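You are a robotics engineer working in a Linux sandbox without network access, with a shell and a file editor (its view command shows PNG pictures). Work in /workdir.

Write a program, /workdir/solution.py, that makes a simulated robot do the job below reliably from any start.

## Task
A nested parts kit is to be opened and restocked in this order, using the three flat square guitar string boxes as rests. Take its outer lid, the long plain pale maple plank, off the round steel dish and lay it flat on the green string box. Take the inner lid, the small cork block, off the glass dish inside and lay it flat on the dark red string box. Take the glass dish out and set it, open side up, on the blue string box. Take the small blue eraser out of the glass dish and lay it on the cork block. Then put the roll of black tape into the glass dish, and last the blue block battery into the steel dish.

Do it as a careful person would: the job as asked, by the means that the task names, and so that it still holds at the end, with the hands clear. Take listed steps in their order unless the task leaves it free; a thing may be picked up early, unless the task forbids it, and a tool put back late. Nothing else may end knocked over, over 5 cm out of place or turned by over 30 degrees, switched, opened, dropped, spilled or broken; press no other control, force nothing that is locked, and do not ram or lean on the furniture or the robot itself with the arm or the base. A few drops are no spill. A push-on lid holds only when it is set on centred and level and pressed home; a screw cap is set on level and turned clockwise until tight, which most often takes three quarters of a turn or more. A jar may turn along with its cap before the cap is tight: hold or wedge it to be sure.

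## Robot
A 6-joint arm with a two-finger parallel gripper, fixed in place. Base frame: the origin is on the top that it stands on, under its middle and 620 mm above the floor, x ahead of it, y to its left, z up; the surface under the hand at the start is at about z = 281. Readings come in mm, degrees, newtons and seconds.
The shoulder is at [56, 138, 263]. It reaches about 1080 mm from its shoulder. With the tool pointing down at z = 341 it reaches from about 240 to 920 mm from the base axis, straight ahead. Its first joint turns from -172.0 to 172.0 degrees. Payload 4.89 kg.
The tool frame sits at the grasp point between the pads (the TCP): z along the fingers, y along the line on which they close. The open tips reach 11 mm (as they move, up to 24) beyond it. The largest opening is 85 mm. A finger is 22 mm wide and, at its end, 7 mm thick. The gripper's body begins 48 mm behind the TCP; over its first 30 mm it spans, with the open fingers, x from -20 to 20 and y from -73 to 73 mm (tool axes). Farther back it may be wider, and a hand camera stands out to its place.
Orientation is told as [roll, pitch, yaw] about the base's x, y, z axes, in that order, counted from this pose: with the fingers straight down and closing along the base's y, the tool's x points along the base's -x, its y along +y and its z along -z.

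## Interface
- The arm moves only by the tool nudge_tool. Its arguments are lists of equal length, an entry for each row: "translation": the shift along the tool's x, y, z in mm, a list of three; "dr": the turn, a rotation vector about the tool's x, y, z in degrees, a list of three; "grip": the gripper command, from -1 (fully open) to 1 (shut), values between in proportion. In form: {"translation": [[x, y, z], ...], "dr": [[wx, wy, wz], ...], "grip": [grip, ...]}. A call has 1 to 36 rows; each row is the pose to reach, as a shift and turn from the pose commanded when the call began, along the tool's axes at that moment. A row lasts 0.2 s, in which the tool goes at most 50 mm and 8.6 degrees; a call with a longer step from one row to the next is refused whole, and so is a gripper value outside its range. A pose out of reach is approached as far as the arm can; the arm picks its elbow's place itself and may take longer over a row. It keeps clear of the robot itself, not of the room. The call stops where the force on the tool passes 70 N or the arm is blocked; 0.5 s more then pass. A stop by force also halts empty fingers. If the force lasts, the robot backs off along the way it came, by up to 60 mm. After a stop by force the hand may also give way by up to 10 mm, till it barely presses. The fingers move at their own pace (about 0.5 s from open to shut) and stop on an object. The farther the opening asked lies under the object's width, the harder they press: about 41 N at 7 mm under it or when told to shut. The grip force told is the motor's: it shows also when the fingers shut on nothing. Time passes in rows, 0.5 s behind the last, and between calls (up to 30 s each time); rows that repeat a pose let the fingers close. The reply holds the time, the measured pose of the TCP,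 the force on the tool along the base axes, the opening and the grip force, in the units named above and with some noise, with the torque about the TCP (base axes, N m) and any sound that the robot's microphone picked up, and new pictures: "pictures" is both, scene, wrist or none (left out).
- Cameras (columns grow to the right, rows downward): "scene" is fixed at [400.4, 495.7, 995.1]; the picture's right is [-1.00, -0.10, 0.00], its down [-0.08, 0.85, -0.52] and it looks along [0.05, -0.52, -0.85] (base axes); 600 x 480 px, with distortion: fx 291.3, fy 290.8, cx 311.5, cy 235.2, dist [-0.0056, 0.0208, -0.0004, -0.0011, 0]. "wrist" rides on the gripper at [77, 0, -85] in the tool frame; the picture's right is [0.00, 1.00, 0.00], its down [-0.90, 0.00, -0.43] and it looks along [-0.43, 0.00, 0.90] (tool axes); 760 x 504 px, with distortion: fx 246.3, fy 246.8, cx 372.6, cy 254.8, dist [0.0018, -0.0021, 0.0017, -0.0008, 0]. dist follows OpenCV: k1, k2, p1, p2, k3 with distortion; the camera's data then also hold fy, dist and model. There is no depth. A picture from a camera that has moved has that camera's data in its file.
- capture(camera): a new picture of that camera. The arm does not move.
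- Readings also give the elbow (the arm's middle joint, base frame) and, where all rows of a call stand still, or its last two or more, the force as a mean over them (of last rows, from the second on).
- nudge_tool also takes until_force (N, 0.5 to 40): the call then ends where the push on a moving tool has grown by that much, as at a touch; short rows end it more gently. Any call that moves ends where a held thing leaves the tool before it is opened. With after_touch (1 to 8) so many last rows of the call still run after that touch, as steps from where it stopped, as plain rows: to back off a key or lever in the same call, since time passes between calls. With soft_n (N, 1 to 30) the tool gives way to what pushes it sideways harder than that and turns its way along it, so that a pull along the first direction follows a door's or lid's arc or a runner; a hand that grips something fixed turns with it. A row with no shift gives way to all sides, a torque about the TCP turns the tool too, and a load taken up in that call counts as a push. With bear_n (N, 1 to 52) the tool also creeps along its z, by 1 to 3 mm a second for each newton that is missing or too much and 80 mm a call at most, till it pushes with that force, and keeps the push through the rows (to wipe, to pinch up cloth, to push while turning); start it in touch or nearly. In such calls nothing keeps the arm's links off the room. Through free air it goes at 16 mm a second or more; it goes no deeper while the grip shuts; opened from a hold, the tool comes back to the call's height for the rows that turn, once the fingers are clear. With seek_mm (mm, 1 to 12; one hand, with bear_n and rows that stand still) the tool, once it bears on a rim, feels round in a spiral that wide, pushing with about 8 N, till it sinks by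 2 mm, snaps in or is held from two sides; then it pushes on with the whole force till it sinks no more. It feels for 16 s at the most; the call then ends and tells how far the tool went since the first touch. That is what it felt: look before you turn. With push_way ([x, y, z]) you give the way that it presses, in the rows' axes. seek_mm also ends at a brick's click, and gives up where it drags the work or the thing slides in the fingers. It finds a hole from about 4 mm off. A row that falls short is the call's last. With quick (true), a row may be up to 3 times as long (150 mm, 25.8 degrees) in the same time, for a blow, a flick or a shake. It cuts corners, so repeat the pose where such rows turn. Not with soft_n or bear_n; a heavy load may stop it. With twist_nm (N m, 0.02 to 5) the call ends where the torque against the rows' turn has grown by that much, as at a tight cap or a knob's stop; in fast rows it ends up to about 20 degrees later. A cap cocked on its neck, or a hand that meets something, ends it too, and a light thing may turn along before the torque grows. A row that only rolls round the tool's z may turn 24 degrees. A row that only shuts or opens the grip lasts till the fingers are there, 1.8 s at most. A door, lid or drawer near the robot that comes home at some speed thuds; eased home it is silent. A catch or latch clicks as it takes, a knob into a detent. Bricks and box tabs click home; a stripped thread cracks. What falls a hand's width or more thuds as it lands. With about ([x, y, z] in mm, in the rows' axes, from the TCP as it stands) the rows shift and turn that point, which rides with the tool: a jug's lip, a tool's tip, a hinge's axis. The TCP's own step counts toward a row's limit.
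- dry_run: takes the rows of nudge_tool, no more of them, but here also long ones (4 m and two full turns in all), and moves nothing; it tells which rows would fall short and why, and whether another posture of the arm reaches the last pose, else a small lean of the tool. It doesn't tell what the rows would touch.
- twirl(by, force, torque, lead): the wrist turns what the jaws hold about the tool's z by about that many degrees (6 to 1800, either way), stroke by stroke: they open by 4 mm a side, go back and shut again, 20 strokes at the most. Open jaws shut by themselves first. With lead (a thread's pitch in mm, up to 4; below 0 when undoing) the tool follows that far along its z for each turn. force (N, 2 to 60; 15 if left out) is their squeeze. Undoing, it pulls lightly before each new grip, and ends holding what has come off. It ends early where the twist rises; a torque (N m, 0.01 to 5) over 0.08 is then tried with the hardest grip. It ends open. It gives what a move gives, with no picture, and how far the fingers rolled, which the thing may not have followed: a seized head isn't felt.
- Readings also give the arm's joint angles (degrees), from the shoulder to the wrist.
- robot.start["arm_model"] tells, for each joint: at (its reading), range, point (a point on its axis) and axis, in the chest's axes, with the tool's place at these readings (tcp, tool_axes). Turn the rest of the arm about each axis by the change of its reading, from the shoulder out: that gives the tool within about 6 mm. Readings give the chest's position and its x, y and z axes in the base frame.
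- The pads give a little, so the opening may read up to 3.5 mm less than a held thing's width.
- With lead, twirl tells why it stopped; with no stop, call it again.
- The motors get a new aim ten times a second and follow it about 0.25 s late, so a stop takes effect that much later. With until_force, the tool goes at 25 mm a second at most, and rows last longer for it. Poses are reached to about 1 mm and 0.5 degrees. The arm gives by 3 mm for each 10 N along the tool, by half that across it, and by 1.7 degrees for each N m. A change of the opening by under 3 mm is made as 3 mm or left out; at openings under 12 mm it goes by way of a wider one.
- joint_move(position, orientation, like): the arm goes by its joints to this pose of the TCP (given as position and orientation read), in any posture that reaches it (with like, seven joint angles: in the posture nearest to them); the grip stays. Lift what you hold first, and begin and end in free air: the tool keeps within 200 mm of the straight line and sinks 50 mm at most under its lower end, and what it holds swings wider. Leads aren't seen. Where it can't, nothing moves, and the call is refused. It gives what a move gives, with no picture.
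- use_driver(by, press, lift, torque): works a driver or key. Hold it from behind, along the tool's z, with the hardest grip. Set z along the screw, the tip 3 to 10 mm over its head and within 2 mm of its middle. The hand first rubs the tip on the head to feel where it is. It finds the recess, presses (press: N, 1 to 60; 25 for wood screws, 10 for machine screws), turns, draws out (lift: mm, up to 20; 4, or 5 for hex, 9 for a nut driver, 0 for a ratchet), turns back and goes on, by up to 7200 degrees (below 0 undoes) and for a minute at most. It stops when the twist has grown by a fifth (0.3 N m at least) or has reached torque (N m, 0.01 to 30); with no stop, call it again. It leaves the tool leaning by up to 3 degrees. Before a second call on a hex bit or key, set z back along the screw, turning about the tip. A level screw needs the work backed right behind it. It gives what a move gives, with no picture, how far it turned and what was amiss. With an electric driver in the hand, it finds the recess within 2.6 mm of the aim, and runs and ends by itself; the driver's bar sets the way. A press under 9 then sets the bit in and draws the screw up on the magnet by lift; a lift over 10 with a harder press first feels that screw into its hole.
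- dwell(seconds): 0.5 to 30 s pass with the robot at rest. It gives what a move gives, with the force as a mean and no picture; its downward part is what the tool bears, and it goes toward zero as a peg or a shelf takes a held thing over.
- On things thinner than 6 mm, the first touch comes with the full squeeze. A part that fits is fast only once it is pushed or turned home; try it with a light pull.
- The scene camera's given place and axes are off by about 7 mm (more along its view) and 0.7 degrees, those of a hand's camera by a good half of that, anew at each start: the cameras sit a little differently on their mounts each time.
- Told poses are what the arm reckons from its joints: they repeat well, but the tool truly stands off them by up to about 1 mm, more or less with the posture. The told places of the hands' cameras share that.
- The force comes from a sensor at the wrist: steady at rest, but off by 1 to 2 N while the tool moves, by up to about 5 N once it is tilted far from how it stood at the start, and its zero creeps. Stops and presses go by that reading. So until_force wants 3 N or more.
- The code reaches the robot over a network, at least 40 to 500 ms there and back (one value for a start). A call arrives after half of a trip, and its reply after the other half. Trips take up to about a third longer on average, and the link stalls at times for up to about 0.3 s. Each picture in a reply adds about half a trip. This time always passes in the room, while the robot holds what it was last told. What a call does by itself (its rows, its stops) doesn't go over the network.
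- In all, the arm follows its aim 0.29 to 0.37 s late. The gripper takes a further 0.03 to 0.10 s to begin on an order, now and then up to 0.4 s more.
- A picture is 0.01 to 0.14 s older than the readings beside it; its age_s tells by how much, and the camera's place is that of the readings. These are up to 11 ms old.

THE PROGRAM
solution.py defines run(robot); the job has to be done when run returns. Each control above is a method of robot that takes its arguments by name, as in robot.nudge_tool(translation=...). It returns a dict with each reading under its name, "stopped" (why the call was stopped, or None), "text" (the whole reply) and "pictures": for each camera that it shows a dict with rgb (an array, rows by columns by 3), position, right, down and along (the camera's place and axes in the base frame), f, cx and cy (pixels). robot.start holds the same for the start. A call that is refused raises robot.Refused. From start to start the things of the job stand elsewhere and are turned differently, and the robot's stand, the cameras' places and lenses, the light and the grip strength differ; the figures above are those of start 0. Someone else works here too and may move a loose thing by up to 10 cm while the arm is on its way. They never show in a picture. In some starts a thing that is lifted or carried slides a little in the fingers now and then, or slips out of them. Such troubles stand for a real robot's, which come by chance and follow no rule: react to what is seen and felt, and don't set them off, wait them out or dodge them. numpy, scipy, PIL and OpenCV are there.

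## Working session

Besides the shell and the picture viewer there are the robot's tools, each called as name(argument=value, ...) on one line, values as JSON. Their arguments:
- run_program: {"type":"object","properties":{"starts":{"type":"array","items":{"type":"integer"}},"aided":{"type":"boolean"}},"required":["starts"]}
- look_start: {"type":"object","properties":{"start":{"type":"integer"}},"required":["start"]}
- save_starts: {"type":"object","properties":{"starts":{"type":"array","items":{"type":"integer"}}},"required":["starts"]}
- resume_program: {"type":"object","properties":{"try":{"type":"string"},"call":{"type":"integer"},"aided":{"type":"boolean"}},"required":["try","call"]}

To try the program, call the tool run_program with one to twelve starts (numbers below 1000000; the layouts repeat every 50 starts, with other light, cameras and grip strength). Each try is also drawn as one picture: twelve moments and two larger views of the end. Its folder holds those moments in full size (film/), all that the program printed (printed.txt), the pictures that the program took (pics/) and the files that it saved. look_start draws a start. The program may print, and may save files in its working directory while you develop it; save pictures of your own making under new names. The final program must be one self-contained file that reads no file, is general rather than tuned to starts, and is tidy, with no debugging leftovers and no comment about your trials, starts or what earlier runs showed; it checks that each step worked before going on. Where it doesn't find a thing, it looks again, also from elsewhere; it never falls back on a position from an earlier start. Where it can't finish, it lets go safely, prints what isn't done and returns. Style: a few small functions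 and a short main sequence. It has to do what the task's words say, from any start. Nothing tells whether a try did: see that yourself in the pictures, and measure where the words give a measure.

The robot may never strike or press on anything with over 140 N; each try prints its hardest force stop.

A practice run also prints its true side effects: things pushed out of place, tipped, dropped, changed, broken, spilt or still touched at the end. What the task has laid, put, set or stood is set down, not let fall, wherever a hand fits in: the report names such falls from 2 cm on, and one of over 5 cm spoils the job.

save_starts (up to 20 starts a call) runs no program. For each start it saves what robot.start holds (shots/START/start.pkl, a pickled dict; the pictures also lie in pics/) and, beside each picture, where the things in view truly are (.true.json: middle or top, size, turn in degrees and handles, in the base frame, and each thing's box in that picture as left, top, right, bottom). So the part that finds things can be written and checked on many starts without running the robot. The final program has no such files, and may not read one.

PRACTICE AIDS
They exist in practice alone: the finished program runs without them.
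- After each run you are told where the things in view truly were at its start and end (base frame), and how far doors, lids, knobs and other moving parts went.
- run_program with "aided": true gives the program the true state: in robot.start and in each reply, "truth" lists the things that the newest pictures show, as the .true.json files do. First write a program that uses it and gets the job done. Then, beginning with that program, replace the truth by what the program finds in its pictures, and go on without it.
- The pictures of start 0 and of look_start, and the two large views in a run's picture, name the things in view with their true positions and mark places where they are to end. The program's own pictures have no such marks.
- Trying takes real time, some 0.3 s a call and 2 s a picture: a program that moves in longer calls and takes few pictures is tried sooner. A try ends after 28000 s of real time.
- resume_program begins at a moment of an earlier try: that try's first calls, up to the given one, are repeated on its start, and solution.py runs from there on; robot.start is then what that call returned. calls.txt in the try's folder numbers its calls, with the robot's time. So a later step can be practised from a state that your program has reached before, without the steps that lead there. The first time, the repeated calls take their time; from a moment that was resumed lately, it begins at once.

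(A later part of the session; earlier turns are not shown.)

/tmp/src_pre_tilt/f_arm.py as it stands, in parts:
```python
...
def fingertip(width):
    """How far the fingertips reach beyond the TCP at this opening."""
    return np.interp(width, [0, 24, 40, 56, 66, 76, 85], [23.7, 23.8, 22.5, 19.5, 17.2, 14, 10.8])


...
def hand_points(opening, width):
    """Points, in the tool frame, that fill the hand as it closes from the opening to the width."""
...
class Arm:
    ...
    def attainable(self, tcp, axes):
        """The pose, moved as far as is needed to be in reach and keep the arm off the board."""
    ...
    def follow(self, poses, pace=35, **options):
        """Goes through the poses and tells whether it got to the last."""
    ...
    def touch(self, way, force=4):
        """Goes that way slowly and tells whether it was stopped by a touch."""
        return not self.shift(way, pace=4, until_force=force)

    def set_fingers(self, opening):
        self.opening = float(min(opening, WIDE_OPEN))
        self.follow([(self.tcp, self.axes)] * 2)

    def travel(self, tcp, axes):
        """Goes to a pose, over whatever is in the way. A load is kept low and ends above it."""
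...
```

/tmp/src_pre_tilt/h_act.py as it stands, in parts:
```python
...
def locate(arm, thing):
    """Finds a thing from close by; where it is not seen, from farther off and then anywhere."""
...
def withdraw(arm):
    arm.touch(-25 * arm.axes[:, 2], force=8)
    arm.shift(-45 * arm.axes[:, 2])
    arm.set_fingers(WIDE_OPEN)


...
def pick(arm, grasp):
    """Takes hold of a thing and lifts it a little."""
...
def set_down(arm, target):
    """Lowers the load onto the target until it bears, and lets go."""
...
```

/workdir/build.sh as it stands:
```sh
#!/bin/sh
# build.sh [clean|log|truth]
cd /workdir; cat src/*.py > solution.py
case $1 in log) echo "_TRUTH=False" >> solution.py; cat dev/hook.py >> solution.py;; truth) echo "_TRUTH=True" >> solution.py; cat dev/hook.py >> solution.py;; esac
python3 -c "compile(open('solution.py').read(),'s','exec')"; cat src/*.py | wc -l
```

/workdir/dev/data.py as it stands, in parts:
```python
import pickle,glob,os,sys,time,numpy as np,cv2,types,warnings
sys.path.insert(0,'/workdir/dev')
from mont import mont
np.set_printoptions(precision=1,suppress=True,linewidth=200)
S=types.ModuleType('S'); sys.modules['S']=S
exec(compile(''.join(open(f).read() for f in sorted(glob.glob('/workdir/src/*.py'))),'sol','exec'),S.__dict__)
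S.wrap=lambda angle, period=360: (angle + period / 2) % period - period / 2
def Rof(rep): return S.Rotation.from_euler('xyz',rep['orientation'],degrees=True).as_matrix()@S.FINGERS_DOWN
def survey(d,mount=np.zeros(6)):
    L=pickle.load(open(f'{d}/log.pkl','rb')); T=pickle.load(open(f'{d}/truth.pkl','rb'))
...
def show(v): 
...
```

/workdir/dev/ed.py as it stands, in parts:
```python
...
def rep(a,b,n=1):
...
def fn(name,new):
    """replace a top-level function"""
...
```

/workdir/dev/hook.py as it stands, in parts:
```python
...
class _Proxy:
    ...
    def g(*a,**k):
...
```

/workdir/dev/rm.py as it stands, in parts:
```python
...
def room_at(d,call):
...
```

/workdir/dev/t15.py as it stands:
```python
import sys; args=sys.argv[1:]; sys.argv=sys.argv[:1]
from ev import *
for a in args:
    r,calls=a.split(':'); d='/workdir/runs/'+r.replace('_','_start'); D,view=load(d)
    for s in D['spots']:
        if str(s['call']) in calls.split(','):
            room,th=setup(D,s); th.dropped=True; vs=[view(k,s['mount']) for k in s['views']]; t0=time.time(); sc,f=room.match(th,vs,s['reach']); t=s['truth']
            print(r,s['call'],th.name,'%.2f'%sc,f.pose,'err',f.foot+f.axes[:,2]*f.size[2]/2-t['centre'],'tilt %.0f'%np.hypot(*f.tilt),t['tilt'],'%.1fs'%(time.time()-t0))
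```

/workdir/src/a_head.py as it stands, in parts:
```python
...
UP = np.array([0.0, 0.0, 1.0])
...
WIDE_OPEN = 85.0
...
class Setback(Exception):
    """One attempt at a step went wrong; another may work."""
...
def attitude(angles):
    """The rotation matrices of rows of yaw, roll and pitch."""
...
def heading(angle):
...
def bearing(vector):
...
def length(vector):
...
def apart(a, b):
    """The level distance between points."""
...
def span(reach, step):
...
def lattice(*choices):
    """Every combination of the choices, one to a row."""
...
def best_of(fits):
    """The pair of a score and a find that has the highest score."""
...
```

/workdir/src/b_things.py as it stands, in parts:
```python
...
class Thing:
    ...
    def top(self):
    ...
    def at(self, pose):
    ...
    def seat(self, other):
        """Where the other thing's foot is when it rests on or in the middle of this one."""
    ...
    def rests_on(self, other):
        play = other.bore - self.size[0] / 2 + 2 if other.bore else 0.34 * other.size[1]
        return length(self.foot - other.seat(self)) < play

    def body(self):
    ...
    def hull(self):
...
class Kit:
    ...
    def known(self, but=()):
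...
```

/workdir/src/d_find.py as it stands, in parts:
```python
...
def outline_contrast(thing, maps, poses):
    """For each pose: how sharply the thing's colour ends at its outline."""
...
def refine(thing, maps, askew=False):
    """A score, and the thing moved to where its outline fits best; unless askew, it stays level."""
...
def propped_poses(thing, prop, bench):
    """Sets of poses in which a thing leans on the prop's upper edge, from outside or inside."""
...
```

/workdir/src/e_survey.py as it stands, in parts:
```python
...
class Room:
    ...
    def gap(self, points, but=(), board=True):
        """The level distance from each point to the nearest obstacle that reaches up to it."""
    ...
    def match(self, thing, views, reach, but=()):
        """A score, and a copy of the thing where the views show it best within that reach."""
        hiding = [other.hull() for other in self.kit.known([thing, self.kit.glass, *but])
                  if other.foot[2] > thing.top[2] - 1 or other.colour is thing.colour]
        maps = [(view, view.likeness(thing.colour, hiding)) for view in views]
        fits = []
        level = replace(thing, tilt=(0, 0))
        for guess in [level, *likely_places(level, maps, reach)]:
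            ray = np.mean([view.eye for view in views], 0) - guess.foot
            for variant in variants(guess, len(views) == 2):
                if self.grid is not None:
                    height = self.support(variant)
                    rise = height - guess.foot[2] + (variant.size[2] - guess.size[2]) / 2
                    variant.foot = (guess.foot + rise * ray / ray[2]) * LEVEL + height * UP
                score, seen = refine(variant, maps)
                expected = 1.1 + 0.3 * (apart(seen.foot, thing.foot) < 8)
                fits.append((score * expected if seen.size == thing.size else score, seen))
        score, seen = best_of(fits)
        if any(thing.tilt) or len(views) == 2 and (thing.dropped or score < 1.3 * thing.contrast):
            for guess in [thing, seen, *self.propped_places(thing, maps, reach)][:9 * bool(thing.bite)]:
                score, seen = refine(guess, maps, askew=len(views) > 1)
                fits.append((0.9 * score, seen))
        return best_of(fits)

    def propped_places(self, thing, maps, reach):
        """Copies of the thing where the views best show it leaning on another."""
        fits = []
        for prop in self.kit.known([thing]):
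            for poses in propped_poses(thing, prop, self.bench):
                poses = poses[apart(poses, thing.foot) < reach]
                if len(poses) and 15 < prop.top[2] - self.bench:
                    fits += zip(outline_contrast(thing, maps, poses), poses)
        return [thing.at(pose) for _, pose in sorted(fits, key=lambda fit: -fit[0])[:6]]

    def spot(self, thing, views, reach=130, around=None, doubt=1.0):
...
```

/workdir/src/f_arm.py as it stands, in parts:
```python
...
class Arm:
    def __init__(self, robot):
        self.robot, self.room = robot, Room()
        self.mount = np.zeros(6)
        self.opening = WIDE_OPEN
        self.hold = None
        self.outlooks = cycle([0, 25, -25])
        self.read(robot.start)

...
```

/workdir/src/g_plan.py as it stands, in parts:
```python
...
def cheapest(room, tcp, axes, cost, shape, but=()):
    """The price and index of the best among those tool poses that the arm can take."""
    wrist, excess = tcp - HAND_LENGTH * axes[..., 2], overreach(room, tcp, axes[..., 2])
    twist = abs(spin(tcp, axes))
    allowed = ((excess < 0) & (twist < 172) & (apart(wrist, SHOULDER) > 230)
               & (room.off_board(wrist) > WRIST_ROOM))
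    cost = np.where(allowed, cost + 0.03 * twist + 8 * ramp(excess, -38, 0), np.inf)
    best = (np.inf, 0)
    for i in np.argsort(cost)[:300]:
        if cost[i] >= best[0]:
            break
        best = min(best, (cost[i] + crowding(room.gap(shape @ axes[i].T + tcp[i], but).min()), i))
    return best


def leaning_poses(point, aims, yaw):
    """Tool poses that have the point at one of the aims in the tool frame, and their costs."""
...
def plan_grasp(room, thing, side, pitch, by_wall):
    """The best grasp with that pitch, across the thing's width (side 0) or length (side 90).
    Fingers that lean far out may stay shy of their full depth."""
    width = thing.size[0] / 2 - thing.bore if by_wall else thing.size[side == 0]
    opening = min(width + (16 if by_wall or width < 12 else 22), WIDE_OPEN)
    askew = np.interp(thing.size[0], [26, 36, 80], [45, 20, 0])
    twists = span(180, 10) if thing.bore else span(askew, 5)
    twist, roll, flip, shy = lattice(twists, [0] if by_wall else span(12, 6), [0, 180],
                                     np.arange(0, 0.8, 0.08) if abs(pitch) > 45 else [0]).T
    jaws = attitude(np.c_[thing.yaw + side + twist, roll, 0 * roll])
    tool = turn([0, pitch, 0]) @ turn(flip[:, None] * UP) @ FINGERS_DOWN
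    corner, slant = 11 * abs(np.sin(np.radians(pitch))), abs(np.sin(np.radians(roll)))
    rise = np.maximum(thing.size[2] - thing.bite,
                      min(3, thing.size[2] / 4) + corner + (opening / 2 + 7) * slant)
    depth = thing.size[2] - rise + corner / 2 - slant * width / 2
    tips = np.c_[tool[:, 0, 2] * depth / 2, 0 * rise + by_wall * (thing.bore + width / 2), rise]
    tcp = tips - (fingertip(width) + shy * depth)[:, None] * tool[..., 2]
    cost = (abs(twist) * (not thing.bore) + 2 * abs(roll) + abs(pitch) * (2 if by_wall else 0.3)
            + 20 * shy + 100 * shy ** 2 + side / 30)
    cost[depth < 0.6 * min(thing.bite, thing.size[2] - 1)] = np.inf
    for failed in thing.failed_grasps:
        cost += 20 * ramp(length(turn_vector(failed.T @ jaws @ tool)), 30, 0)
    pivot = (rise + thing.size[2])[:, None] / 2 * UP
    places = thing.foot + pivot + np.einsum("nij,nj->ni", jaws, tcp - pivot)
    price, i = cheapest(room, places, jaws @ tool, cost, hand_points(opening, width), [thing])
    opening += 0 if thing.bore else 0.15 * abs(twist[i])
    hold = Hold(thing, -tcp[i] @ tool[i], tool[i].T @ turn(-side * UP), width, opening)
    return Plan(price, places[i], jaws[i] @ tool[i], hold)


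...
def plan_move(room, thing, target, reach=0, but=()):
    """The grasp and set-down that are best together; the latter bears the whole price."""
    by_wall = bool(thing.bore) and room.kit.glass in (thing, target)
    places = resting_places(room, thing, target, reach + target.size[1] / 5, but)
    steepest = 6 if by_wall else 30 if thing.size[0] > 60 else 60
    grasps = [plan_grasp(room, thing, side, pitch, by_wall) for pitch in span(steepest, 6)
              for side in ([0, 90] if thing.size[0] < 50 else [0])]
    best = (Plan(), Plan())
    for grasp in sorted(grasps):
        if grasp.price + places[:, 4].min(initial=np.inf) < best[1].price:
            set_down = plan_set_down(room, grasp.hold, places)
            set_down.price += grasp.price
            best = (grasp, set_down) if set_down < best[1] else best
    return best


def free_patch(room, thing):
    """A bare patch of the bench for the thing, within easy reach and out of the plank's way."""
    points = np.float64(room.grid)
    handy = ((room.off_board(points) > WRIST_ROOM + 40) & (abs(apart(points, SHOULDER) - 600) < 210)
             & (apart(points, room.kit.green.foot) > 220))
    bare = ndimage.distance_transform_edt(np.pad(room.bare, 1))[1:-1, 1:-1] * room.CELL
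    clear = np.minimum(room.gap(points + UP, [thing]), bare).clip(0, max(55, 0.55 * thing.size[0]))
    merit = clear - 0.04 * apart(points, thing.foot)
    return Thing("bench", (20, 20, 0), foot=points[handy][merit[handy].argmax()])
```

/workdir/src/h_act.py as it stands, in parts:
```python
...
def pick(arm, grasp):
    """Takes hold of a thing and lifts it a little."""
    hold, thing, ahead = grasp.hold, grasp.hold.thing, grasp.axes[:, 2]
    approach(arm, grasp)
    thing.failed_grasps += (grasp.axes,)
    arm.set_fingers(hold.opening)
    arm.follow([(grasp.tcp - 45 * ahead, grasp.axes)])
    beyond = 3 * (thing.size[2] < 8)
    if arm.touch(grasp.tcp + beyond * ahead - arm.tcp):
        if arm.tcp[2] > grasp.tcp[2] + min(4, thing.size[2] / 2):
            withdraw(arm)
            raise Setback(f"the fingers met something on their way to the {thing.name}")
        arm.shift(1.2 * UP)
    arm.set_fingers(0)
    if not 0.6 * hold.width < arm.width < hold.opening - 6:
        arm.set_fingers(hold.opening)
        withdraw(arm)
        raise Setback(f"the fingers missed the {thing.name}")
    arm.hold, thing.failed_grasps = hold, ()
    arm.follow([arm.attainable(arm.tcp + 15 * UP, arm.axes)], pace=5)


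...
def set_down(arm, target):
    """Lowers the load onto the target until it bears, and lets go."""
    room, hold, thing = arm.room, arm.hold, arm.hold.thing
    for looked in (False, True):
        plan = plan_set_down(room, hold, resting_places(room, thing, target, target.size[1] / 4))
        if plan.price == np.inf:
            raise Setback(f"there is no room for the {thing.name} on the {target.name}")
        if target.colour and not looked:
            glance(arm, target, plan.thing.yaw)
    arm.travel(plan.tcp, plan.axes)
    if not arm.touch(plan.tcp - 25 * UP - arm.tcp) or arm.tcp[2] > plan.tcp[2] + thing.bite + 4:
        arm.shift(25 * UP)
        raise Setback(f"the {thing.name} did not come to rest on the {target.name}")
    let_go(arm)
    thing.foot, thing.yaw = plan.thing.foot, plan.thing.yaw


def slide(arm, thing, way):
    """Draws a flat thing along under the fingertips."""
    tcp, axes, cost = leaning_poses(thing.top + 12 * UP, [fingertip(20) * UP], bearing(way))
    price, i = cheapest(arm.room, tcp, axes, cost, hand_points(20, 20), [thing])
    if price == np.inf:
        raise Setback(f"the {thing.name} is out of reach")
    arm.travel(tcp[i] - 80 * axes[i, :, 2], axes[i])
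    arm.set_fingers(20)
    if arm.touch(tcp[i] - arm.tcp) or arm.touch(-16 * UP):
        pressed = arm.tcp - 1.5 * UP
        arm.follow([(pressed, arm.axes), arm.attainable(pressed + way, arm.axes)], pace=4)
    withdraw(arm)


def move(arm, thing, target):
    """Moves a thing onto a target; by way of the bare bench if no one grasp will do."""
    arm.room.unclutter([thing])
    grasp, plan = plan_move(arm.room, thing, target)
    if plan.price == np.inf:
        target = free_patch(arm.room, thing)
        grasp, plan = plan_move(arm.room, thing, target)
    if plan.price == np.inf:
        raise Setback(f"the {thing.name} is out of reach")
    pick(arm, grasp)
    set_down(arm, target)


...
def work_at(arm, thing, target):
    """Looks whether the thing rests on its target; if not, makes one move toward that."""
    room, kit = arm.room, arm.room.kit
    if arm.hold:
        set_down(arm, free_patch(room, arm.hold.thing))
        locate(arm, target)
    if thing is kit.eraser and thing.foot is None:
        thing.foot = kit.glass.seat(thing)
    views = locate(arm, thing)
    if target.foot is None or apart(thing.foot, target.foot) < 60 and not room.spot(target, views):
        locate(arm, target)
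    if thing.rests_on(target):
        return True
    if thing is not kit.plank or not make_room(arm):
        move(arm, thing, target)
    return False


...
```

```bash
cd /workdir/dev && cat > e20.py <<'EOF'
from ed import *
rep('''        score, seen = best_of(fits)
        if any(thing.tilt) or len(views) == 2 and (thing.dropped or score < 1.3 * thing.contrast):
            for guess in [thing, seen, *self.propped_places(thing, maps, reach)][:9 * bool(thing.bite)]:
                score, seen = refine(guess, maps, askew=len(views) > 1)
                fits.append((0.9 * score, seen))
        return best_of(fits)

    def propped_places(self, thing, maps, reach):
        """Copies of the thing where the views best show it leaning on another."""
        fits = []
        for prop in self.kit.known([thing]):
            for poses in propped_poses(thing, prop, self.bench):
                poses = poses[apart(poses, thing.foot) < reach]
                if len(poses) and 15 < prop.top[2] - self.bench:
                    fits += zip(outline_contrast(thing, maps, poses), poses)
        return [thing.at(pose) for _, pose in sorted(fits, key=lambda fit: -fit[0])[:6]]
''','''        leaning = [thing] if any(thing.tilt) else []
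        if len(views) > 1 and (leaning or thing.dropped):
            leaning += [best_of(fits)[1], *self.propped_places(thing, maps, reach)]
        for guess in leaning:
            score, seen = refine(guess, maps, askew=len(views) > 1)
            fits.append((0.85 * score, seen))
        return best_of(fits)

    def propped_places(self, thing, maps, reach):
        """Copies of the thing where the views best show it leaning on another."""
        fits = []
        for prop in self.kit.known([thing]):
            for poses in propped_poses(thing, prop, self.bench):
                poses = poses[apart(poses, thing.foot) < reach]
                if len(poses) and prop.top[2] > self.bench + 15:
                    fits += zip(outline_contrast(thing, maps, poses), poses)
        for _ in range(6):
            if fits:
                pose = best_of(fits)[1]
                fits = [fit for fit in fits if length(fit[1] - pose) > 15]
                yield thing.at(pose)
''')
rep('''        return length(self.foot - other.seat(self)) < play
''','''        return length(self.foot - other.seat(self)) < play and not any(self.tilt)
''')
rep('''                self.hold = None
                thing.foot[2]''','''                self.hold, thing.dropped = None, True
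                thing.foot[2]''')
rep('''    jaws = attitude(np.c_[thing.yaw + side + twist, roll, 0 * roll])
''','''    jaws = thing.axes @ attitude(np.c_[side + twist, roll, 0 * roll])
''')
rep('''    places = thing.foot + pivot + np.einsum''','''    places = thing.foot + pivot @ thing.axes.T + np.einsum''')
rep('''    steepest = 6 if by_wall else 30 if thing.size[0] > 60 else 60
''','''    steepest = 6 + 0.6 * length(thing.tilt) if by_wall else 30 if thing.size[0] > 60 else 60
''')
rep('''    arm.hold, thing.failed_grasps = hold, ()
''','''    arm.hold, thing.failed_grasps, thing.tilt = hold, (), (0, 0)
''')
fn('slide','''
def slide(arm, thing, way):
    """Draws a flat thing along under the fingertips."""
    opening, above = (20, 12) if thing.size[1] > 40 else (0, 3)
    aims = lattice([0], [0] if opening else [0, -5, 5], [fingertip(opening)])
    tcp, axes, cost = leaning_poses(thing.top + above * UP, aims, bearing(way))
    price, i = cheapest(arm.room, tcp, axes, cost, hand_points(opening, opening), [thing])
    if price == np.inf or thing.bore or thing.size[2] > thing.size[0]:
        raise Setback(f"the {thing.name} is out of reach")
    arm.travel(tcp[i] - 80 * axes[i, :, 2], axes[i])
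    arm.set_fingers(opening)
    if arm.touch(tcp[i] - arm.tcp) or arm.touch(-(above + 4) * UP):
        pressed = arm.tcp - 1.5 * UP
        if pressed[2] < tcp[i, 2] + above:
            arm.follow([(pressed, arm.axes), arm.attainable(pressed + way, arm.axes)], pace=4)
    withdraw(arm)
''')
rep('''    if plan.price == np.inf:
        raise Setback(f"the {thing.name} is out of reach")
    pick(arm, grasp)
    set_down(arm, target)
''','''    if plan.price == np.inf:
        slide(arm, thing, way_out(arm.room, thing))
    else:
        pick(arm, grasp)
        set_down(arm, target)
''')
rep('''    """Moves a thing onto a target; by way of the bare bench if no one grasp will do."""''',
'''    """Moves a thing onto a target; by way of the bare bench if no one grasp will do.
    What the fingers cannot get around, they first draw out."""''')
rep('''def free_patch(room, thing):''','''def way_out(room, thing):
    """The short level shift on which a hemmed-in thing gains most room."""
    ways = 25 * heading(np.arange(0, 360, 15))
    swept = thing.hull() + UP + np.multiply.outer([0.25, 0.5, 0.75, 1], ways[:, None])
    return ways[room.gap(swept, [thing]).min(2).sum(0).argmax()]


def free_patch(room, thing):''')
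rep('''        locate(arm, target)
    if thing is kit.eraser''','''        locate(arm, target)
    elif arm.opening < WIDE_OPEN:
        withdraw(arm)
    if thing is kit.eraser''')
rep('''    if thing.rests_on(target):
        return True
''','''    fell, thing.dropped = thing.dropped, False
    if thing.rests_on(target) and not fell:
        return True
''')
rep('''    """Looks whether the thing rests on its target; if not, makes one move toward that."""''',
'''    """Looks whether the thing has been set on its target; if not, makes one move toward that."""''')
EOF
python3 e20.py && cd .. && ./build.sh log && cd dev && python3 t15.py 021_79:114,118,122,164,168,172,176 021_106:209,213; grep -A3 slipped ../runs/020_start38/dev.txt ../runs/021_start85/dev.txt | cut -c1-160
```

```text
1303
021_79 114 glass dish 0.11 [623.7 265.5 323.   26.6  46.1 -45. ] err [33.  12.7 12.2] tilt 53 50 0.7s
021_79 118 glass dish 0.17 [605.3 241.8 312.2 -29.2 -38.2 150. ] err [-0.8 -0.8  2.2] tilt 48 50 0.8s
021_79 122 glass dish 0.14 [662.2  87.9 299.3  48.9  -1.9 -90. ] err [  62.9 -169.2  -10.9] tilt 49 50 0.8s
021_79 164 glass dish 0.11 [605.3 241.7 309.9 -28.4 -39.  142.5] err [-1.  -1.  -0.1] tilt 48 50 7.3s
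021_79 168 glass dish 0.25 [605.1 241.9 312.1 -29.2 -38.5 150. ] err [-1.1 -0.6  2. ] tilt 48 50 0.6s
021_79 172 glass dish 0.17 [605.2 242.  311.1 -28.6 -37.6 150. ] err [-0.8 -0.6  1.3] tilt 47 50 0.7s
021_79 176 glass dish 0.14 [666.8  90.2 302.8  45.3  -2.7 -90. ] err [  67.3 -166.3   -6.7] tilt 45 50 0.7s
021_106 209 battery 0.58 [982.5  77.8 284.5 -11.7 -11.2  73.8] err [ 2.  -3.6  3. ] tilt 16 90 1.8s
021_106 213 battery 0.98 [979.3  80.8 281.    0.    0.  255.6] err [ 1.3 -3.2  0. ] tilt 0 90 1.9s
../runs/020_start38/dev.txt:[109] set_down SETBACK the cork block slipped out of the fingers
../runs/020_start38/dev.txt:[109] work_at SETBACK the cork block slipped out of the fingers
../runs/020_start38/dev.txt-[113] spot cork block 2 True 1.03 [ 400.2 -585.   289.4] 106 (80, 50, 12) err [ 0.2 -0.  -0.6] yaw 1 tilt 0
../runs/020_start38/dev.txt-[113] spot red box 2 True 1.35 [ 399.3 -584.9  280.4] 78 (100, 100, 9) err [ 0.3  0.1 -0.6] yaw 0 tilt 0
../runs/020_start38/dev.txt-[113] work_at cork block True (12.2s)
--
../runs/021_start85/dev.txt:[139] set_down SETBACK the eraser slipped out of the fingers
../runs/021_start85/dev.txt:[139] work_at SETBACK the eraser slipped out of the fingers
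../runs/021_start85/dev.txt-[143] spot eraser 2 True 1.05 [517.9 361.8 301.3] 15 (36, 9, 4) err [-1.1 -0.2 -0.7] yaw 0 tilt 0
../runs/021_start85/dev.txt-[143] spot cork block 2 True 1.17 [505.  359.9 289.3] 15 (80, 50, 12) err [-1.   0.9 -0.7] yaw 0 tilt 0
../runs/021_start85/dev.txt-[143] work_at eraser True (11.6s)
```

run_program(starts=[79,84], aided=true)

```text
start 79: the program ran to its end; ended at 641 s after 281 calls; force stops 0; side effects: blue eraser was dropped, not set down; picture: runs/023_start79/film.png
truly, at the start (base frame, mm): maple blank middle [680.0, 200.0, 342.0], turned 180.0 degrees; green string box middle [649.0, -8.0, 286.0], turned -94.0 degrees; red string box middle [698.0, 375.0, 286.0], turned -85.0 degrees; glass dish middle [680.0, 200.0, 307.0], turned 180.0 degrees; blue string box middle [460.0, 234.0, 286.0], turned 1.0 degrees; black insulating tape middle [865.0, 3.0, 290.0], turned -14.0 degrees; block battery middle [1108.0, -14.0, 305.0], turned 51.0 degrees; steel parts dish middle [680.0, 200.0, 302.0], turned 180.0 degrees; lab beaker middle [515.0, -70.0, 329.0], turned 180.0 degrees; kitchen scale middle [360.0, 0.0, 290.0], turned 180.0 degrees; kitchen scale tare button middle [305.0, 86.0, 300.0], slid to -0.0 (shut 0.0, open 2.0)
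truly, at the end (base frame, mm): maple blank middle [650.0, -6.0, 301.0], turned 165.0 degrees; green string box middle [649.0, -8.0, 285.0], turned -94.0 degrees; cork sanding block middle [699.0, 376.0, 296.0], turned -165.0 degrees; red string box middle [698.0, 376.0, 286.0], turned -84.0 degrees; glass dish middle [460.0, 233.0, 302.0], turned -154.0 degrees; blue string box middle [460.0, 234.0, 286.0], turned 1.0 degrees; blue fret eraser middle [761.0, 413.0, 288.0], turned -140.0 degrees; steel parts dish middle [680.0, 200.0, 302.0], turned 180.0 degrees; yellow polishing cloth middle [907.0, 297.0, 283.0], its own corners [[967.0, 387.0, 282.0], [815.0, 357.0, 283.0], [853.0, 209.0, 284.0], [999.0, 237.0, 283.0]], 97% lying open; spare control knob middle [920.0, 100.0, 288.0], turned 180.0 degrees; white jig wire middle [1063.0, 300.0, 300.0], turned to 12.0 degrees (shut -8.0, open 22.0); spare machine head middle [1030.0, 214.0, 297.0], turned 120.0 degrees
truly, parts that move: kitchen scale tare button slides from 0 (shut) to 2 (open) mm: -0 at the start, -0 to -0 on the way, -0 at the end; white jig wire turns from -8 (shut) to 22 (open) degrees: 12 at the start, 12 to 12 on the way, 12 at the end; red pliers handle turns from 0 (shut) to 32 (open) degrees: -0 at the start, -0 to -0 on the way, -0 at the end
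Setback: the eraser slipped out of the fingers.
Not done: the eraser was not seen to rest on the cork block.
Not done: the tape was not seen to rest on the glass dish.
Not done: the battery was not seen to rest on the steel dish.

start 84: the program ran to its end; ended at 475 s after 219 calls; force stops 0; side effects: none; picture: runs/023_start84/film.png
truly, at the start (base frame, mm): maple blank middle [680.0, 200.0, 342.0], turned 180.0 degrees; green string box middle [519.0, 58.0, 286.0], turned 93.0 degrees; red string box middle [731.0, 402.0, 286.0], turned 164.0 degrees; glass dish middle [680.0, 200.0, 307.0], turned 180.0 degrees; blue string box middle [605.0, 341.0, 286.0], turned 2.0 degrees; black insulating tape middle [943.0, 34.0, 290.0], turned -172.0 degrees; block battery middle [1098.0, 198.0, 305.0], turned -143.0 degrees; steel parts dish middle [680.0, 200.0, 302.0], turned 180.0 degrees; kitchen scale tare button middle [305.0, 86.0, 300.0], slid to -0.0 (shut 0.0, open 2.0)
truly, at the end (base frame, mm): maple blank middle [531.0, 66.0, 301.0], turned 123.0 degrees; green string box middle [519.0, 58.0, 285.0], turned 93.0 degrees; cork sanding block middle [731.0, 402.0, 296.0], turned -165.0 degrees; red string box middle [731.0, 402.0, 286.0], turned 164.0 degrees; glass dish middle [605.0, 341.0, 302.0], turned -133.0 degrees; blue string box middle [605.0, 341.0, 286.0], turned 2.0 degrees; blue fret eraser middle [731.0, 402.0, 304.0], turned -149.0 degrees; black insulating tape middle [605.0, 346.0, 303.0], turned -142.0 degrees; block battery middle [677.0, 202.0, 319.0], turned -41.0 degrees; steel parts dish middle [680.0, 200.0, 302.0], turned 180.0 degrees; yellow polishing cloth middle [907.0, 297.0, 283.0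], its own corners [[967.0, 387.0, 282.0], [815.0, 357.0, 283.0], [853.0, 209.0, 284.0], [999.0, 237.0, 283.0]], 97% lying open; lab beaker middle [515.0, -70.0, 329.0], turned 180.0 degrees; kitchen scale tare button middle [305.0, 86.0, 300.0], slid to -0.0 (shut 0.0, open 2.0); spare control knob middle [920.0, 100.0, 288.0], turned 180.0 degrees
truly, parts that move: kitchen scale tare button slides from 0 (shut) to 2 (open) mm: -0 at the start, -0 to -0 on the way, -0 at the end; white jig wire turns from -8 (shut) to 22 (open) degrees: 12 at the start, 12 to 12 on the way, 12 at the end; red pliers handle turns from 0 (shut) to 32 (open) degrees: -0 at the start, -0 to -0 on the way, -0 at the end
```

```bash
cd /workdir && sed -n '/^\[109\]/,/^\[21[0-9]\]/p' runs/023_start79/dev.txt | head -90 | cut -c1-190
```

```text
[109] pick done (17.5s)
[111] spot blue box 1 True 1.25 [460.  233.5 280.7] 1 (100, 100, 9) err [-0.  -0.5 -0.3] yaw -0 tilt 0
[113]    nudge 15 4 [460.2, 193.6, 324.3] [0.6, -0.1, 0.3] F [-0.1, 0.1, 0.9] w 3.9 stopped in row 9: the force on the tool changed by as much as was asked; the commanded pose now lies on th
[114]    nudge 3  [460.2, 193.7, 324.4] [0.1, -0.2, 0.3] F [-0.3, 0.3, 0.3] w 12.1  
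[115]    nudge 8 8 [459.7, 193.7, 349.3] [0.1, -0.2, 0.3] F [-0.3, -0.3, -0.8] w 12.1  
[117]    nudge 3  [459.7, 193.6, 393.9] [0.1, -0.1, 0.3] F [-0.6, -0.4, -0.9] w 85.0  
[117] set_down done (21.9s)
[117] work_at glass dish False (47.7s)
[121] spot glass dish 2 True 0.36 [459.6 233.1 289.7] 0 (84, 84, 24) err [-0.4  0.1 -0.3] yaw 0 tilt 0
[121] spot blue box 2 True 1.16 [459.8 233.5 280.7] 1 (100, 100, 9) err [-0.2 -0.5 -0.3] yaw 0 tilt 0
[121] work_at glass dish True (9.2s)
[125] spot eraser 2 True 1.35 [460.1 233.2 293.7] 28 (36, 9, 4) err [ 0.1 -0.8 -0.3] yaw -0 tilt 0
[125] plan_move eraser>cork block []: 2 [460.1 233.2 318.5] lean 0 spin -14  | 3 [699.  374.3 326.5] lean 0 spin -8 -> [699.  374.3 301.7] 28 (0.1s)
[127] spot eraser 1 True 1.30 [459.9 233.6 293.7] 28 (36, 9, 4) err [-0.1 -0.4 -0.3] yaw -0 tilt 0
[128]    nudge 3  [459.8, 233.7, 413.9] [0.1, -0.1, 27.5] F [-0.4, -0.1, -0.5] w 24.6  
[129]    nudge 3  [460.2, 233.5, 364.2] [0.1, -0.1, 28.1] F [-0.7, -0.3, 0.6] w 24.6  
[130]    nudge 14 4 [459.8, 232.9, 317.7] [0.0, -0.1, 28.0] F [-0.2, 0.1, 1.5] w 24.6 stopped in row 14: the force on the tool changed by as much as was asked; the commanded pose now lies on
[132]    nudge 3  [459.8, 232.9, 318.8] [0.1, -0.2, 28.0] F [-0.3, 0.0, 0.3] w 9.0  
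[133] pick done (16.3s)
[134]    nudge 17  [767.9, 411.2, 393.5] [0.0, -0.2, 28.0] F [-0.7, -0.1, -0.2] w 0.0 stopped in row 17: the held thing left the tool; the commanded pose is now the measured one 
[134] set_down SETBACK the eraser slipped out of the fingers
[134] work_at SETBACK the eraser slipped out of the fingers
[135]    nudge 8 8 [768.1, 411.4, 418.2] [0.1, -0.2, 28.0] F [-0.1, -0.1, -0.1] w 0.0  
[137]    nudge 3  [766.8, 410.7, 435.4] [0.0, -0.4, 28.0] F [0.0, 0.0, -0.2] w 85.0  
[141] spot eraser 2 True 0.94 [754.9 409.  280.7] 41 (36, 9, 4) err [-1.1 -1.  -0.3] yaw 0 tilt 18
[141] plan_move eraser>cork block []: none | none (0.1s)
[141] plan_move eraser>bench []: none | none (0.1s)
[143]    nudge 3  [759.8, 408.4, 391.0] [-0.2, 0.2, 90.2] F [-0.5, -0.3, -0.4] w 0.0  
[144]    nudge 21 4 [760.0, 408.7, 314.5] [-0.2, 0.2, 90.2] F [-0.1, 0.0, 1.2] w 0.0 stopped in row 21: the force on the tool changed by as much as was asked; the commanded pose now lies on 
[146]    nudge 8 8 [784.5, 409.3, 337.6] [-0.2, 0.2, 90.2] F [0.0, 0.1, -0.7] w 0.0  
[148]    nudge 3  [784.4, 409.4, 383.0] [-0.2, 0.2, 90.2] F [-0.4, -0.2, -0.3] w 84.6  
[148] slide done (28.8s)
[148] work_at eraser False (47.6s)
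[152] spot eraser 2 True 1.26 [755.7 408.5 280.7] 40 (36, 9, 4) err [-1.3 -1.5 -0.3] yaw 0 tilt 18
[152] plan_move eraser>cork block []: none | none (0.1s)
[152] plan_move eraser>bench []: none | none (0.1s)
[154]    nudge 3  [761.0, 408.0, 391.2] [0.1, 0.0, 90.2] F [-0.5, -0.5, 0.3] w 0.0  
[155]    nudge 21 4 [760.9, 408.3, 314.3] [0.1, 0.0, 90.2] F [-0.3, -0.2, 1.3] w 0.0 stopped in row 21: the force on the tool changed by as much as was asked; the commanded pose now lies on 
[157]    nudge 8 8 [785.7, 408.3, 337.6] [0.1, 0.0, 90.2] F [-0.4, -0.2, -0.6] w 0.0  
[159]    nudge 3  [785.4, 408.5, 382.6] [0.2, 0.0, 90.2] F [-0.4, -0.3, 0.1] w 85.0  
[159] slide done (27.8s)
[159] work_at eraser False (36.7s)
[163] spot eraser 2 True 1.27 [756.5 408.4 280.7] 40 (36, 9, 4) err [-1.5 -1.6 -0.3] yaw 1 tilt 17
[163] plan_move eraser>cork block []: none | none (0.1s)
[163] plan_move eraser>bench []: none | none (0.1s)
[165]    nudge 3  [761.9, 407.9, 391.8] [0.1, -0.1, 90.4] F [-0.9, 0.0, -0.1] w 0.0  
[166]    nudge 22 4 [761.7, 408.1, 313.9] [0.0, -0.1, 90.4] F [-0.3, -0.3, 1.2] w 0.0 stopped in row 22: the force on the tool changed by as much as was asked; the commanded pose now lies on
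[168]    nudge 8 8 [786.9, 408.0, 337.2] [0.1, -0.1, 90.4] F [-0.6, -0.1, -0.6] w 0.0  
[170]    nudge 3  [786.8, 408.2, 382.1] [0.1, -0.1, 90.4] F [-0.3, -0.3, -0.1] w 85.0  
[170] slide done (29.1s)
[170] work_at eraser False (40.8s)
[174] spot eraser 2 True 1.27 [757.  408.4 280.7] 39 (36, 9, 4) err [-2.  -1.6 -0.3] yaw -0 tilt 17
[174] plan_move eraser>cork block []: none | none (0.1s)
[174] plan_move eraser>bench []: none | none (0.1s)
[176]    nudge 3  [762.0, 408.0, 391.0] [-0.1, -0.1, 90.1] F [-0.4, 0.0, -0.2] w 0.0  
[177]    nudge 21 4 [762.4, 408.1, 314.0] [-0.1, -0.1, 90.1] F [-0.4, -0.2, 1.0] w 0.0 stopped in row 21: the force on the tool changed by as much as was asked; the commanded pose now lies o
[179]    nudge 8 8 [787.0, 408.3, 337.2] [-0.1, -0.1, 90.1] F [-0.7, -0.3, -0.5] w 0.0  
[181]    nudge 3  [787.3, 407.3, 382.8] [-0.1, -0.1, 90.1] F [-0.4, -0.2, -0.8] w 84.6  
[181] slide done (21.2s)
[181] work_at eraser False (31.7s)
[185] spot eraser 2 True 1.28 [757.4 408.4 280.7] 39 (36, 9, 4) err [-1.6 -1.6 -0.3] yaw -0 tilt 17
[185] plan_move eraser>cork block []: none | none (0.1s)
[185] plan_move eraser>bench []: none | none (0.1s)
[187]    nudge 3  [762.3, 408.6, 391.5] [0.0, 0.1, 90.3] F [-0.5, -0.2, -0.3] w 0.0  
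[188]    nudge 22 4 [762.2, 408.4, 314.1] [0.0, 0.1, 90.3] F [-0.1, -0.2, 1.2] w 0.0 stopped in row 22: the force on the tool changed by as much as was asked; the commanded pose now lies on 
[190]    nudge 8 8 [787.3, 408.8, 337.2] [0.0, 0.1, 90.3] F [-0.1, -0.3, -0.6] w 0.0  
[192]    nudge 3  [786.7, 409.0, 381.9] [0.0, 0.1, 90.3] F [-0.2, -0.5, 0.0] w 85.0  
[192] slide done (23.3s)
[192] work_at eraser False (33.0s)
[196] spot eraser 2 True 1.26 [757.7 408.4 280.7] 39 (36, 9, 4) err [-1.3 -1.6 -0.3] yaw -0 tilt 16
[196] plan_move eraser>cork block []: none | none (0.1s)
[196] plan_move eraser>bench []: none | none (0.1s)
[198]    nudge 3  [762.4, 408.6, 391.0] [0.0, 0.0, 89.9] F [-0.4, -0.5, -0.2] w 0.0  
[199]    nudge 21 4 [762.2, 408.4, 314.2] [0.0, 0.0, 89.9] F [-0.4, 0.2, 1.3] w 0.0 stopped in row 21: the force on the tool changed by as much as was asked; the commanded pose now lies on t
[201]    nudge 8 8 [787.4, 408.4, 337.3] [0.0, 0.0, 89.9] F [-0.2, -0.3, -0.4] w 0.0  
[203]    nudge 3  [787.1, 408.7, 382.3] [0.0, 0.0, 89.9] F [-0.7, -0.1, -0.5] w 85.0  
[203] slide done (22.0s)
[203] work_at eraser False (32.3s)
[207] spot eraser 2 True 1.28 [757.9 408.9 280.7] 38 (36, 9, 4) err [-2.1 -1.1 -0.3] yaw -1 tilt 16
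[207] plan_move eraser>cork block []: none | none (0.1s)
[207] plan_move eraser>bench []: none | none (0.1s)
[209]    nudge 3  [763.0, 408.4, 391.2] [0.0, 0.0, 89.8] F [-0.4, -0.5, 0.0] w 0.0  
[210]    nudge 21 4 [762.9, 408.6, 313.9] [0.1, 0.0, 89.8] F [-0.2, 0.1, 1.0] w 0.0 stopped in row 21: the force on the tool changed by as much as was asked; the commanded pose now lies on t
```

```bash
cd /workdir && ls runs/012_start4 | grep -v png; cat runs/012_start4/printed.txt; cat runs/021_start106/printed.txt; python3 - <<'EOF'
import cv2,numpy as np
a=[cv2.imread(f'/workdir/runs/023_start79/v{k}.png') for k in (139,141,150,152)]
a=[cv2.resize(x[60:340,180:580],None,fx=1.5,fy=1.5,interpolation=cv2.INTER_CUBIC) for x in a]
cv2.imwrite('/workdir/m.png',np.vstack([np.hstack(a[:2]),np.hstack(a[2:])]))
EOF
cd dev; python3 t15.py 023_79:141,152,163
```

```text
calls.txt
dev.pkl
dev.txt
film
pics
printed.txt
solution.py
Trying again: the eraser slipped out of the fingers.
Trying again: the tape slipped out of the fingers.
Setback: the battery slipped out of the fingers.
023_79 141 eraser 0.94 [754.9 409.  280.7   0.    0.   41.1] err [-1.1 -1.  -5.3] tilt 0 18 3.9s
023_79 152 eraser 1.26 [755.7 408.5 280.7   0.    0.   40.3] err [-1.3 -1.5 -5.3] tilt 0 18 3.9s
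023_79 163 eraser 1.27 [756.5 408.4 280.7   0.    0.   39.5] err [-1.5 -1.6 -5.3] tilt 0 17 4.2s
```

View /workdir/m.png

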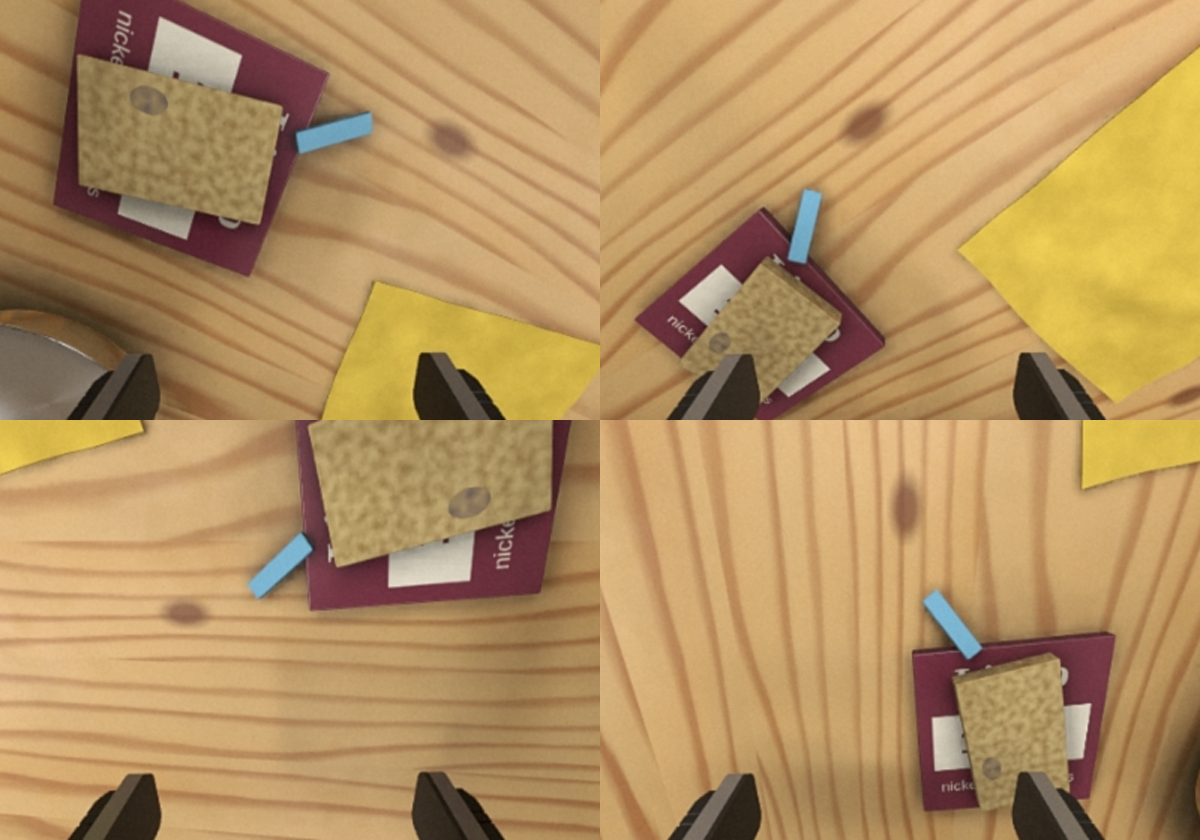

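```bash
cd /workdir/dev && cat > e21.py <<'EOF'
from ed import *
rep('''    twist, roll, flip, shy = lattice(twists, [0] if by_wall else span(12, 6), [0, 180],
                                     np.arange(0, 0.8, 0.08) if abs(pitch) > 45 else [0]).T
''','''    asides = span(2, 1) * thing.size[side > 0] / 4 if askew and abs(pitch) < 20 else [0]
    twist, aside, roll, flip, shy = lattice(
        twists, asides, [0] if by_wall else span(12, 6), [0, 180],
        np.arange(0, 0.8, 0.08) if abs(pitch) > 45 else [0]).T
''')
rep('''    askew = np.interp(thing.size[0], [26, 36, 80], [45, 20, 0])
''','''    askew = np.interp(thing.size[0], [26, 36, 45, 50], [45, 20, 15, 0])
''')
rep('''    tips = np.c_[tool[:, 0, 2] * depth / 2, 0 * rise + by_wall * (thing.bore + width / 2), rise]
''','''    across = np.full(len(rise), by_wall * (thing.bore + width / 2))
    tips = np.c_[aside + tool[:, 0, 2] * depth / 2, across, rise]
''')
rep('''            + 20 * shy + 100 * shy ** 2 + side / 30)''','''            + 3 * abs(aside) + 20 * shy + 100 * shy ** 2 + side / 30)''')
rep('''    Fingers that lean far out may stay shy of their full depth."""''','''    A small thing may be taken aside of its middle, and from far out shy of the full depth."""''')
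rep("np.argsort(cost)[:300]","np.argsort(cost)[:400]")
EOF
python3 e21.py && cd .. && ./build.sh log && cd dev && cat > t16.py <<'EOF'
from rm import *
room,P=room_at('023_start79',152); k=room.kit
t=time.time(); g,p=S.plan_move(room,k.eraser,k.cork); print(g.price,g.tcp,g.hold and g.hold.foot,p.price,k.eraser.foot,time.time()-t)
EOF
python3 t16.py
```

```text
1306
80.52644942178009 [771.7 415.5 305.5] [18.   0.  24.7] 81.14598884785461 [754.9 409.  280.7] 0.3716452121734619
```

run_program(starts=[79], aided=true)

```text
start 79: the program ran to its end; ended at 495 s after 227 calls; force stops 0; side effects: none; picture: runs/024_start79/film.png
truly, at the start (base frame, mm): maple blank middle [680.0, 200.0, 342.0], turned 180.0 degrees; green string box middle [649.0, -8.0, 286.0], turned -94.0 degrees; red string box middle [698.0, 375.0, 286.0], turned -85.0 degrees; glass dish middle [680.0, 200.0, 307.0], turned 180.0 degrees; blue string box middle [460.0, 234.0, 286.0], turned 1.0 degrees; black insulating tape middle [865.0, 3.0, 290.0], turned -14.0 degrees; block battery middle [1108.0, -14.0, 305.0], turned 51.0 degrees; steel parts dish middle [680.0, 200.0, 302.0], turned 180.0 degrees; lab beaker middle [515.0, -70.0, 329.0], turned 180.0 degrees; kitchen scale middle [360.0, 0.0, 290.0], turned 180.0 degrees; kitchen scale tare button middle [305.0, 86.0, 300.0], slid to -0.0 (shut 0.0, open 2.0)
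truly, at the end (base frame, mm): maple blank middle [648.0, -6.0, 301.0], turned 165.0 degrees; green string box middle [649.0, -8.0, 285.0], turned -94.0 degrees; cork sanding block middle [699.0, 374.0, 296.0], turned -165.0 degrees; red string box middle [698.0, 375.0, 286.0], turned -85.0 degrees; glass dish middle [458.0, 234.0, 302.0], turned -123.0 degrees; blue string box middle [460.0, 234.0, 286.0], turned 1.0 degrees; blue fret eraser middle [698.0, 374.0, 304.0], turned -152.0 degrees; black insulating tape middle [456.0, 231.0, 303.0], turned -24.0 degrees; block battery middle [680.0, 198.0, 319.0], turned 56.0 degrees; steel parts dish middle [680.0, 200.0, 302.0], turned 180.0 degrees; kitchen scale tare button middle [305.0, 86.0, 300.0], slid to -0.0 (shut 0.0, open 2.0); kitchen scale middle [360.0, 0.0, 290.0], turned 180.0 degrees
truly, parts that move: kitchen scale tare button slides from 0 (shut) to 2 (open) mm: -0 at the start, -0 to -0 on the way, -0 at the end; white jig wire turns from -8 (shut) to 22 (open) degrees: 12 at the start, 12 to 12 on the way, 12 at the end; red pliers handle turns from 0 (shut) to 32 (open) degrees: -0 at the start, -0 to -0 on the way, -0 at the end
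Setback: the tape slipped out of the fingers.
```

```bash
cd /workdir && grep -B4 -A14 "set_down SETBACK" runs/024_start79/dev.txt | cut -c1-190
```

```text
(no output)
```

```bash
cd /workdir && grep -B7 -A14 "pick SETBACK" runs/024_start79/dev.txt | cut -c1-190; grep -B2 -A6 "slipped" runs/012_start4/dev.txt | cut -c1-170 | head -40
```

```text
[149] plan_move tape>bench []: 5 [862.3   4.5 307.7] lean 12 spin 48  | 6 [850.8  83.  307.7] lean 12 spin 12 -> [853.8  82.2 280.5] 165 (0.2s)
[151] spot tape 1 True 0.81 [864.    2.7 280.5] 135 (50, 50, 17) err [-1.  -0.3 -0.5] yaw 0 tilt 0
[152]    nudge 3  [850.2, 21.5, 408.1] [0.0, -11.8, -54.7] F [-1.0, -0.3, 0.1] w 72.5  
[153]    nudge 3  [856.4, 12.2, 351.8] [0.1, -12.3, -55.2] F [-0.4, -0.4, -0.2] w 72.5  
[154]    nudge 13 4 [862.8, 4.8, 307.8] [0.1, -12.3, -55.2] F [-0.9, -0.6, 0.1] w 72.5  
[155]    nudge 3  [862.8, 4.8, 307.9] [0.1, -12.3, -55.2] F [-1.1, -0.8, 0.4] w 50.3  
[156]    nudge 5  [862.6, 4.8, 323.5] [0.1, -12.3, -55.2] F [-0.5, -0.7, 1.5] w 0.0 stopped in row 5: the held thing left the tool; the commanded pose is now the measured one 
[156] pick SETBACK the tape slipped out of the fingers
[156] work_at SETBACK the tape slipped out of the fingers
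[157]    nudge 8 8 [859.2, 9.4, 347.8] [0.1, -12.3, -55.2] F [-0.5, -0.5, -0.4] w 0.0  
[159]    nudge 3  [853.6, 16.7, 391.9] [0.1, -12.3, -55.2] F [-0.5, -0.5, -0.3] w 84.6  
[163] spot tape 2 True 0.79 [880.4  11.5 280.5] 45 (50, 50, 17) err [-0.6 -0.5 -0.5] yaw 0 tilt 0
[163] plan_move tape>glass dish []: 13 [887.4  31.1 311.1] lean 6 spin 18  | 85 [442.7 239.1 324.1] lean 6 spin -48 -> [461.6 230.4 293.5] 60 (0.4s)
[165] spot tape 1 True 0.83 [881.   10.8 280.5] 45 (50, 50, 17) err [ 0.  -1.2 -0.5] yaw 0 tilt 0
[166]    nudge 3  [877.4, 35.9, 413.6] [-0.1, -6.2, -25.2] F [-0.6, 0.1, -0.1] w 25.0  
[167]    nudge 3  [883.3, 32.8, 355.4] [-0.1, -6.2, -24.7] F [-0.6, -0.1, 0.2] w 25.0  
[168]    nudge 13 4 [886.6, 31.1, 311.2] [-0.1, -6.2, -24.7] F [-0.5, 0.0, 0.3] w 25.0  
[169]    nudge 3  [886.6, 31.1, 311.3] [-0.2, -6.2, -24.7] F [-0.7, 0.0, 0.4] w 13.3  
[170] pick done (25.6s)
[172] spot glass dish 1 True 0.39 [457.2 233.  289.5] 0 (84, 84, 24) err [-0.8 -0.  -0.5] yaw 0 tilt 0
[174]    nudge 19 4 [461.9, 247.5, 326.1] [0.1, -6.0, -24.9] F [-0.4, -0.3, -0.1] w 12.9 stopped in row 13: the force on the tool changed by as much as was asked; the commanded pose now lies
[175]    nudge 3  [461.9, 247.4, 326.1] [0.1, -6.1, -24.9] F [-0.7, -0.5, 0.0] w 16.8  
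[128] pick done (17.2s)
[129]    nudge 18  [678.3, 319.0, 377.1] [-0.1, 0.1, -1.4] F [-0.3, 0.2, -0.1] w 0.0 stopped in row 12: the held thing left the tool; the commanded pose is now the measur
[129] set_down SETBACK the eraser slipped out of the fingers
[133] spot eraser 2 True 0.89 [632.3 327.3 281.5] 153 (36, 4, 9) err [ 0.3 -0.7  0.5] yaw -0 tilt 90
[137] spot eraser 2 True 1.26 [632.7 327.4 281.5] 153 (36, 4, 9) err [ 0.7 -0.6  0.5] yaw -0 tilt 90
[137] plan_move eraser>cork block []: 1 [632.7 327.4 311.2] lean 0 spin 46  | 3 [732.6 305.5 332.2] lean 0 spin 11 -> [732.6 305.5 302.5] 183 (0.2s)
[139] spot eraser 1 True 0.98 [634.5 326.2 281.5] 153 (36, 4, 9) err [ 2.5 -1.8  0.5] yaw 0 tilt 90
[140]    nudge 3  [632.8, 327.0, 407.3] [0.1, 0.0, -27.5] F [0.4, 1.1, 1.2] w 20.2  
[141]    nudge 3  [633.1, 327.2, 355.8] [0.1, 0.0, -27.5] F [0.7, 1.0, 0.4] w 20.2  
--
[167] pick done (15.1s)
[168]    nudge 23  [534.1, 326.2, 406.6] [0.0, -0.3, 2.6] F [0.4, 0.4, 0.5] w 0.0 stopped in row 21: the held thing left the tool; the commanded pose is now the measured 
[168] set_down SETBACK the tape slipped out of the fingers
[172] spot tape 2 True 0.74 [569.6 267.8 281.5] 0 (50, 50, 17) err [ 1.6 -1.2  0.5] yaw 0 tilt 0
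[176] spot tape 2 True 1.18 [568.7 268.7 281.5] 45 (50, 50, 17) err [ 0.7 -0.3  0.5] yaw 0 tilt 0
[176] plan_move tape>glass dish []: 0 [563.3 288.8 312.3] lean 0 spin 1  | 72 [421.3 359.1 325.3] lean 0 spin -0 -> [431.6 341.1 294.5] 30 (0.4s)
[178] spot tape 1 True 0.66 [570.7 268.6 281.5] 45 (50, 50, 17) err [ 2.7 -0.4  0.5] yaw 0 tilt 0
[179]    nudge 3  [563.0, 288.7, 415.2] [0.2, -0.1, 14.9] F [0.6, 0.9, -0.4] w 24.8  
[180]    nudge 3  [563.2, 288.9, 357.3] [0.0, 0.2, 14.9] F [0.3, 0.5, 0.1] w 24.8  
```

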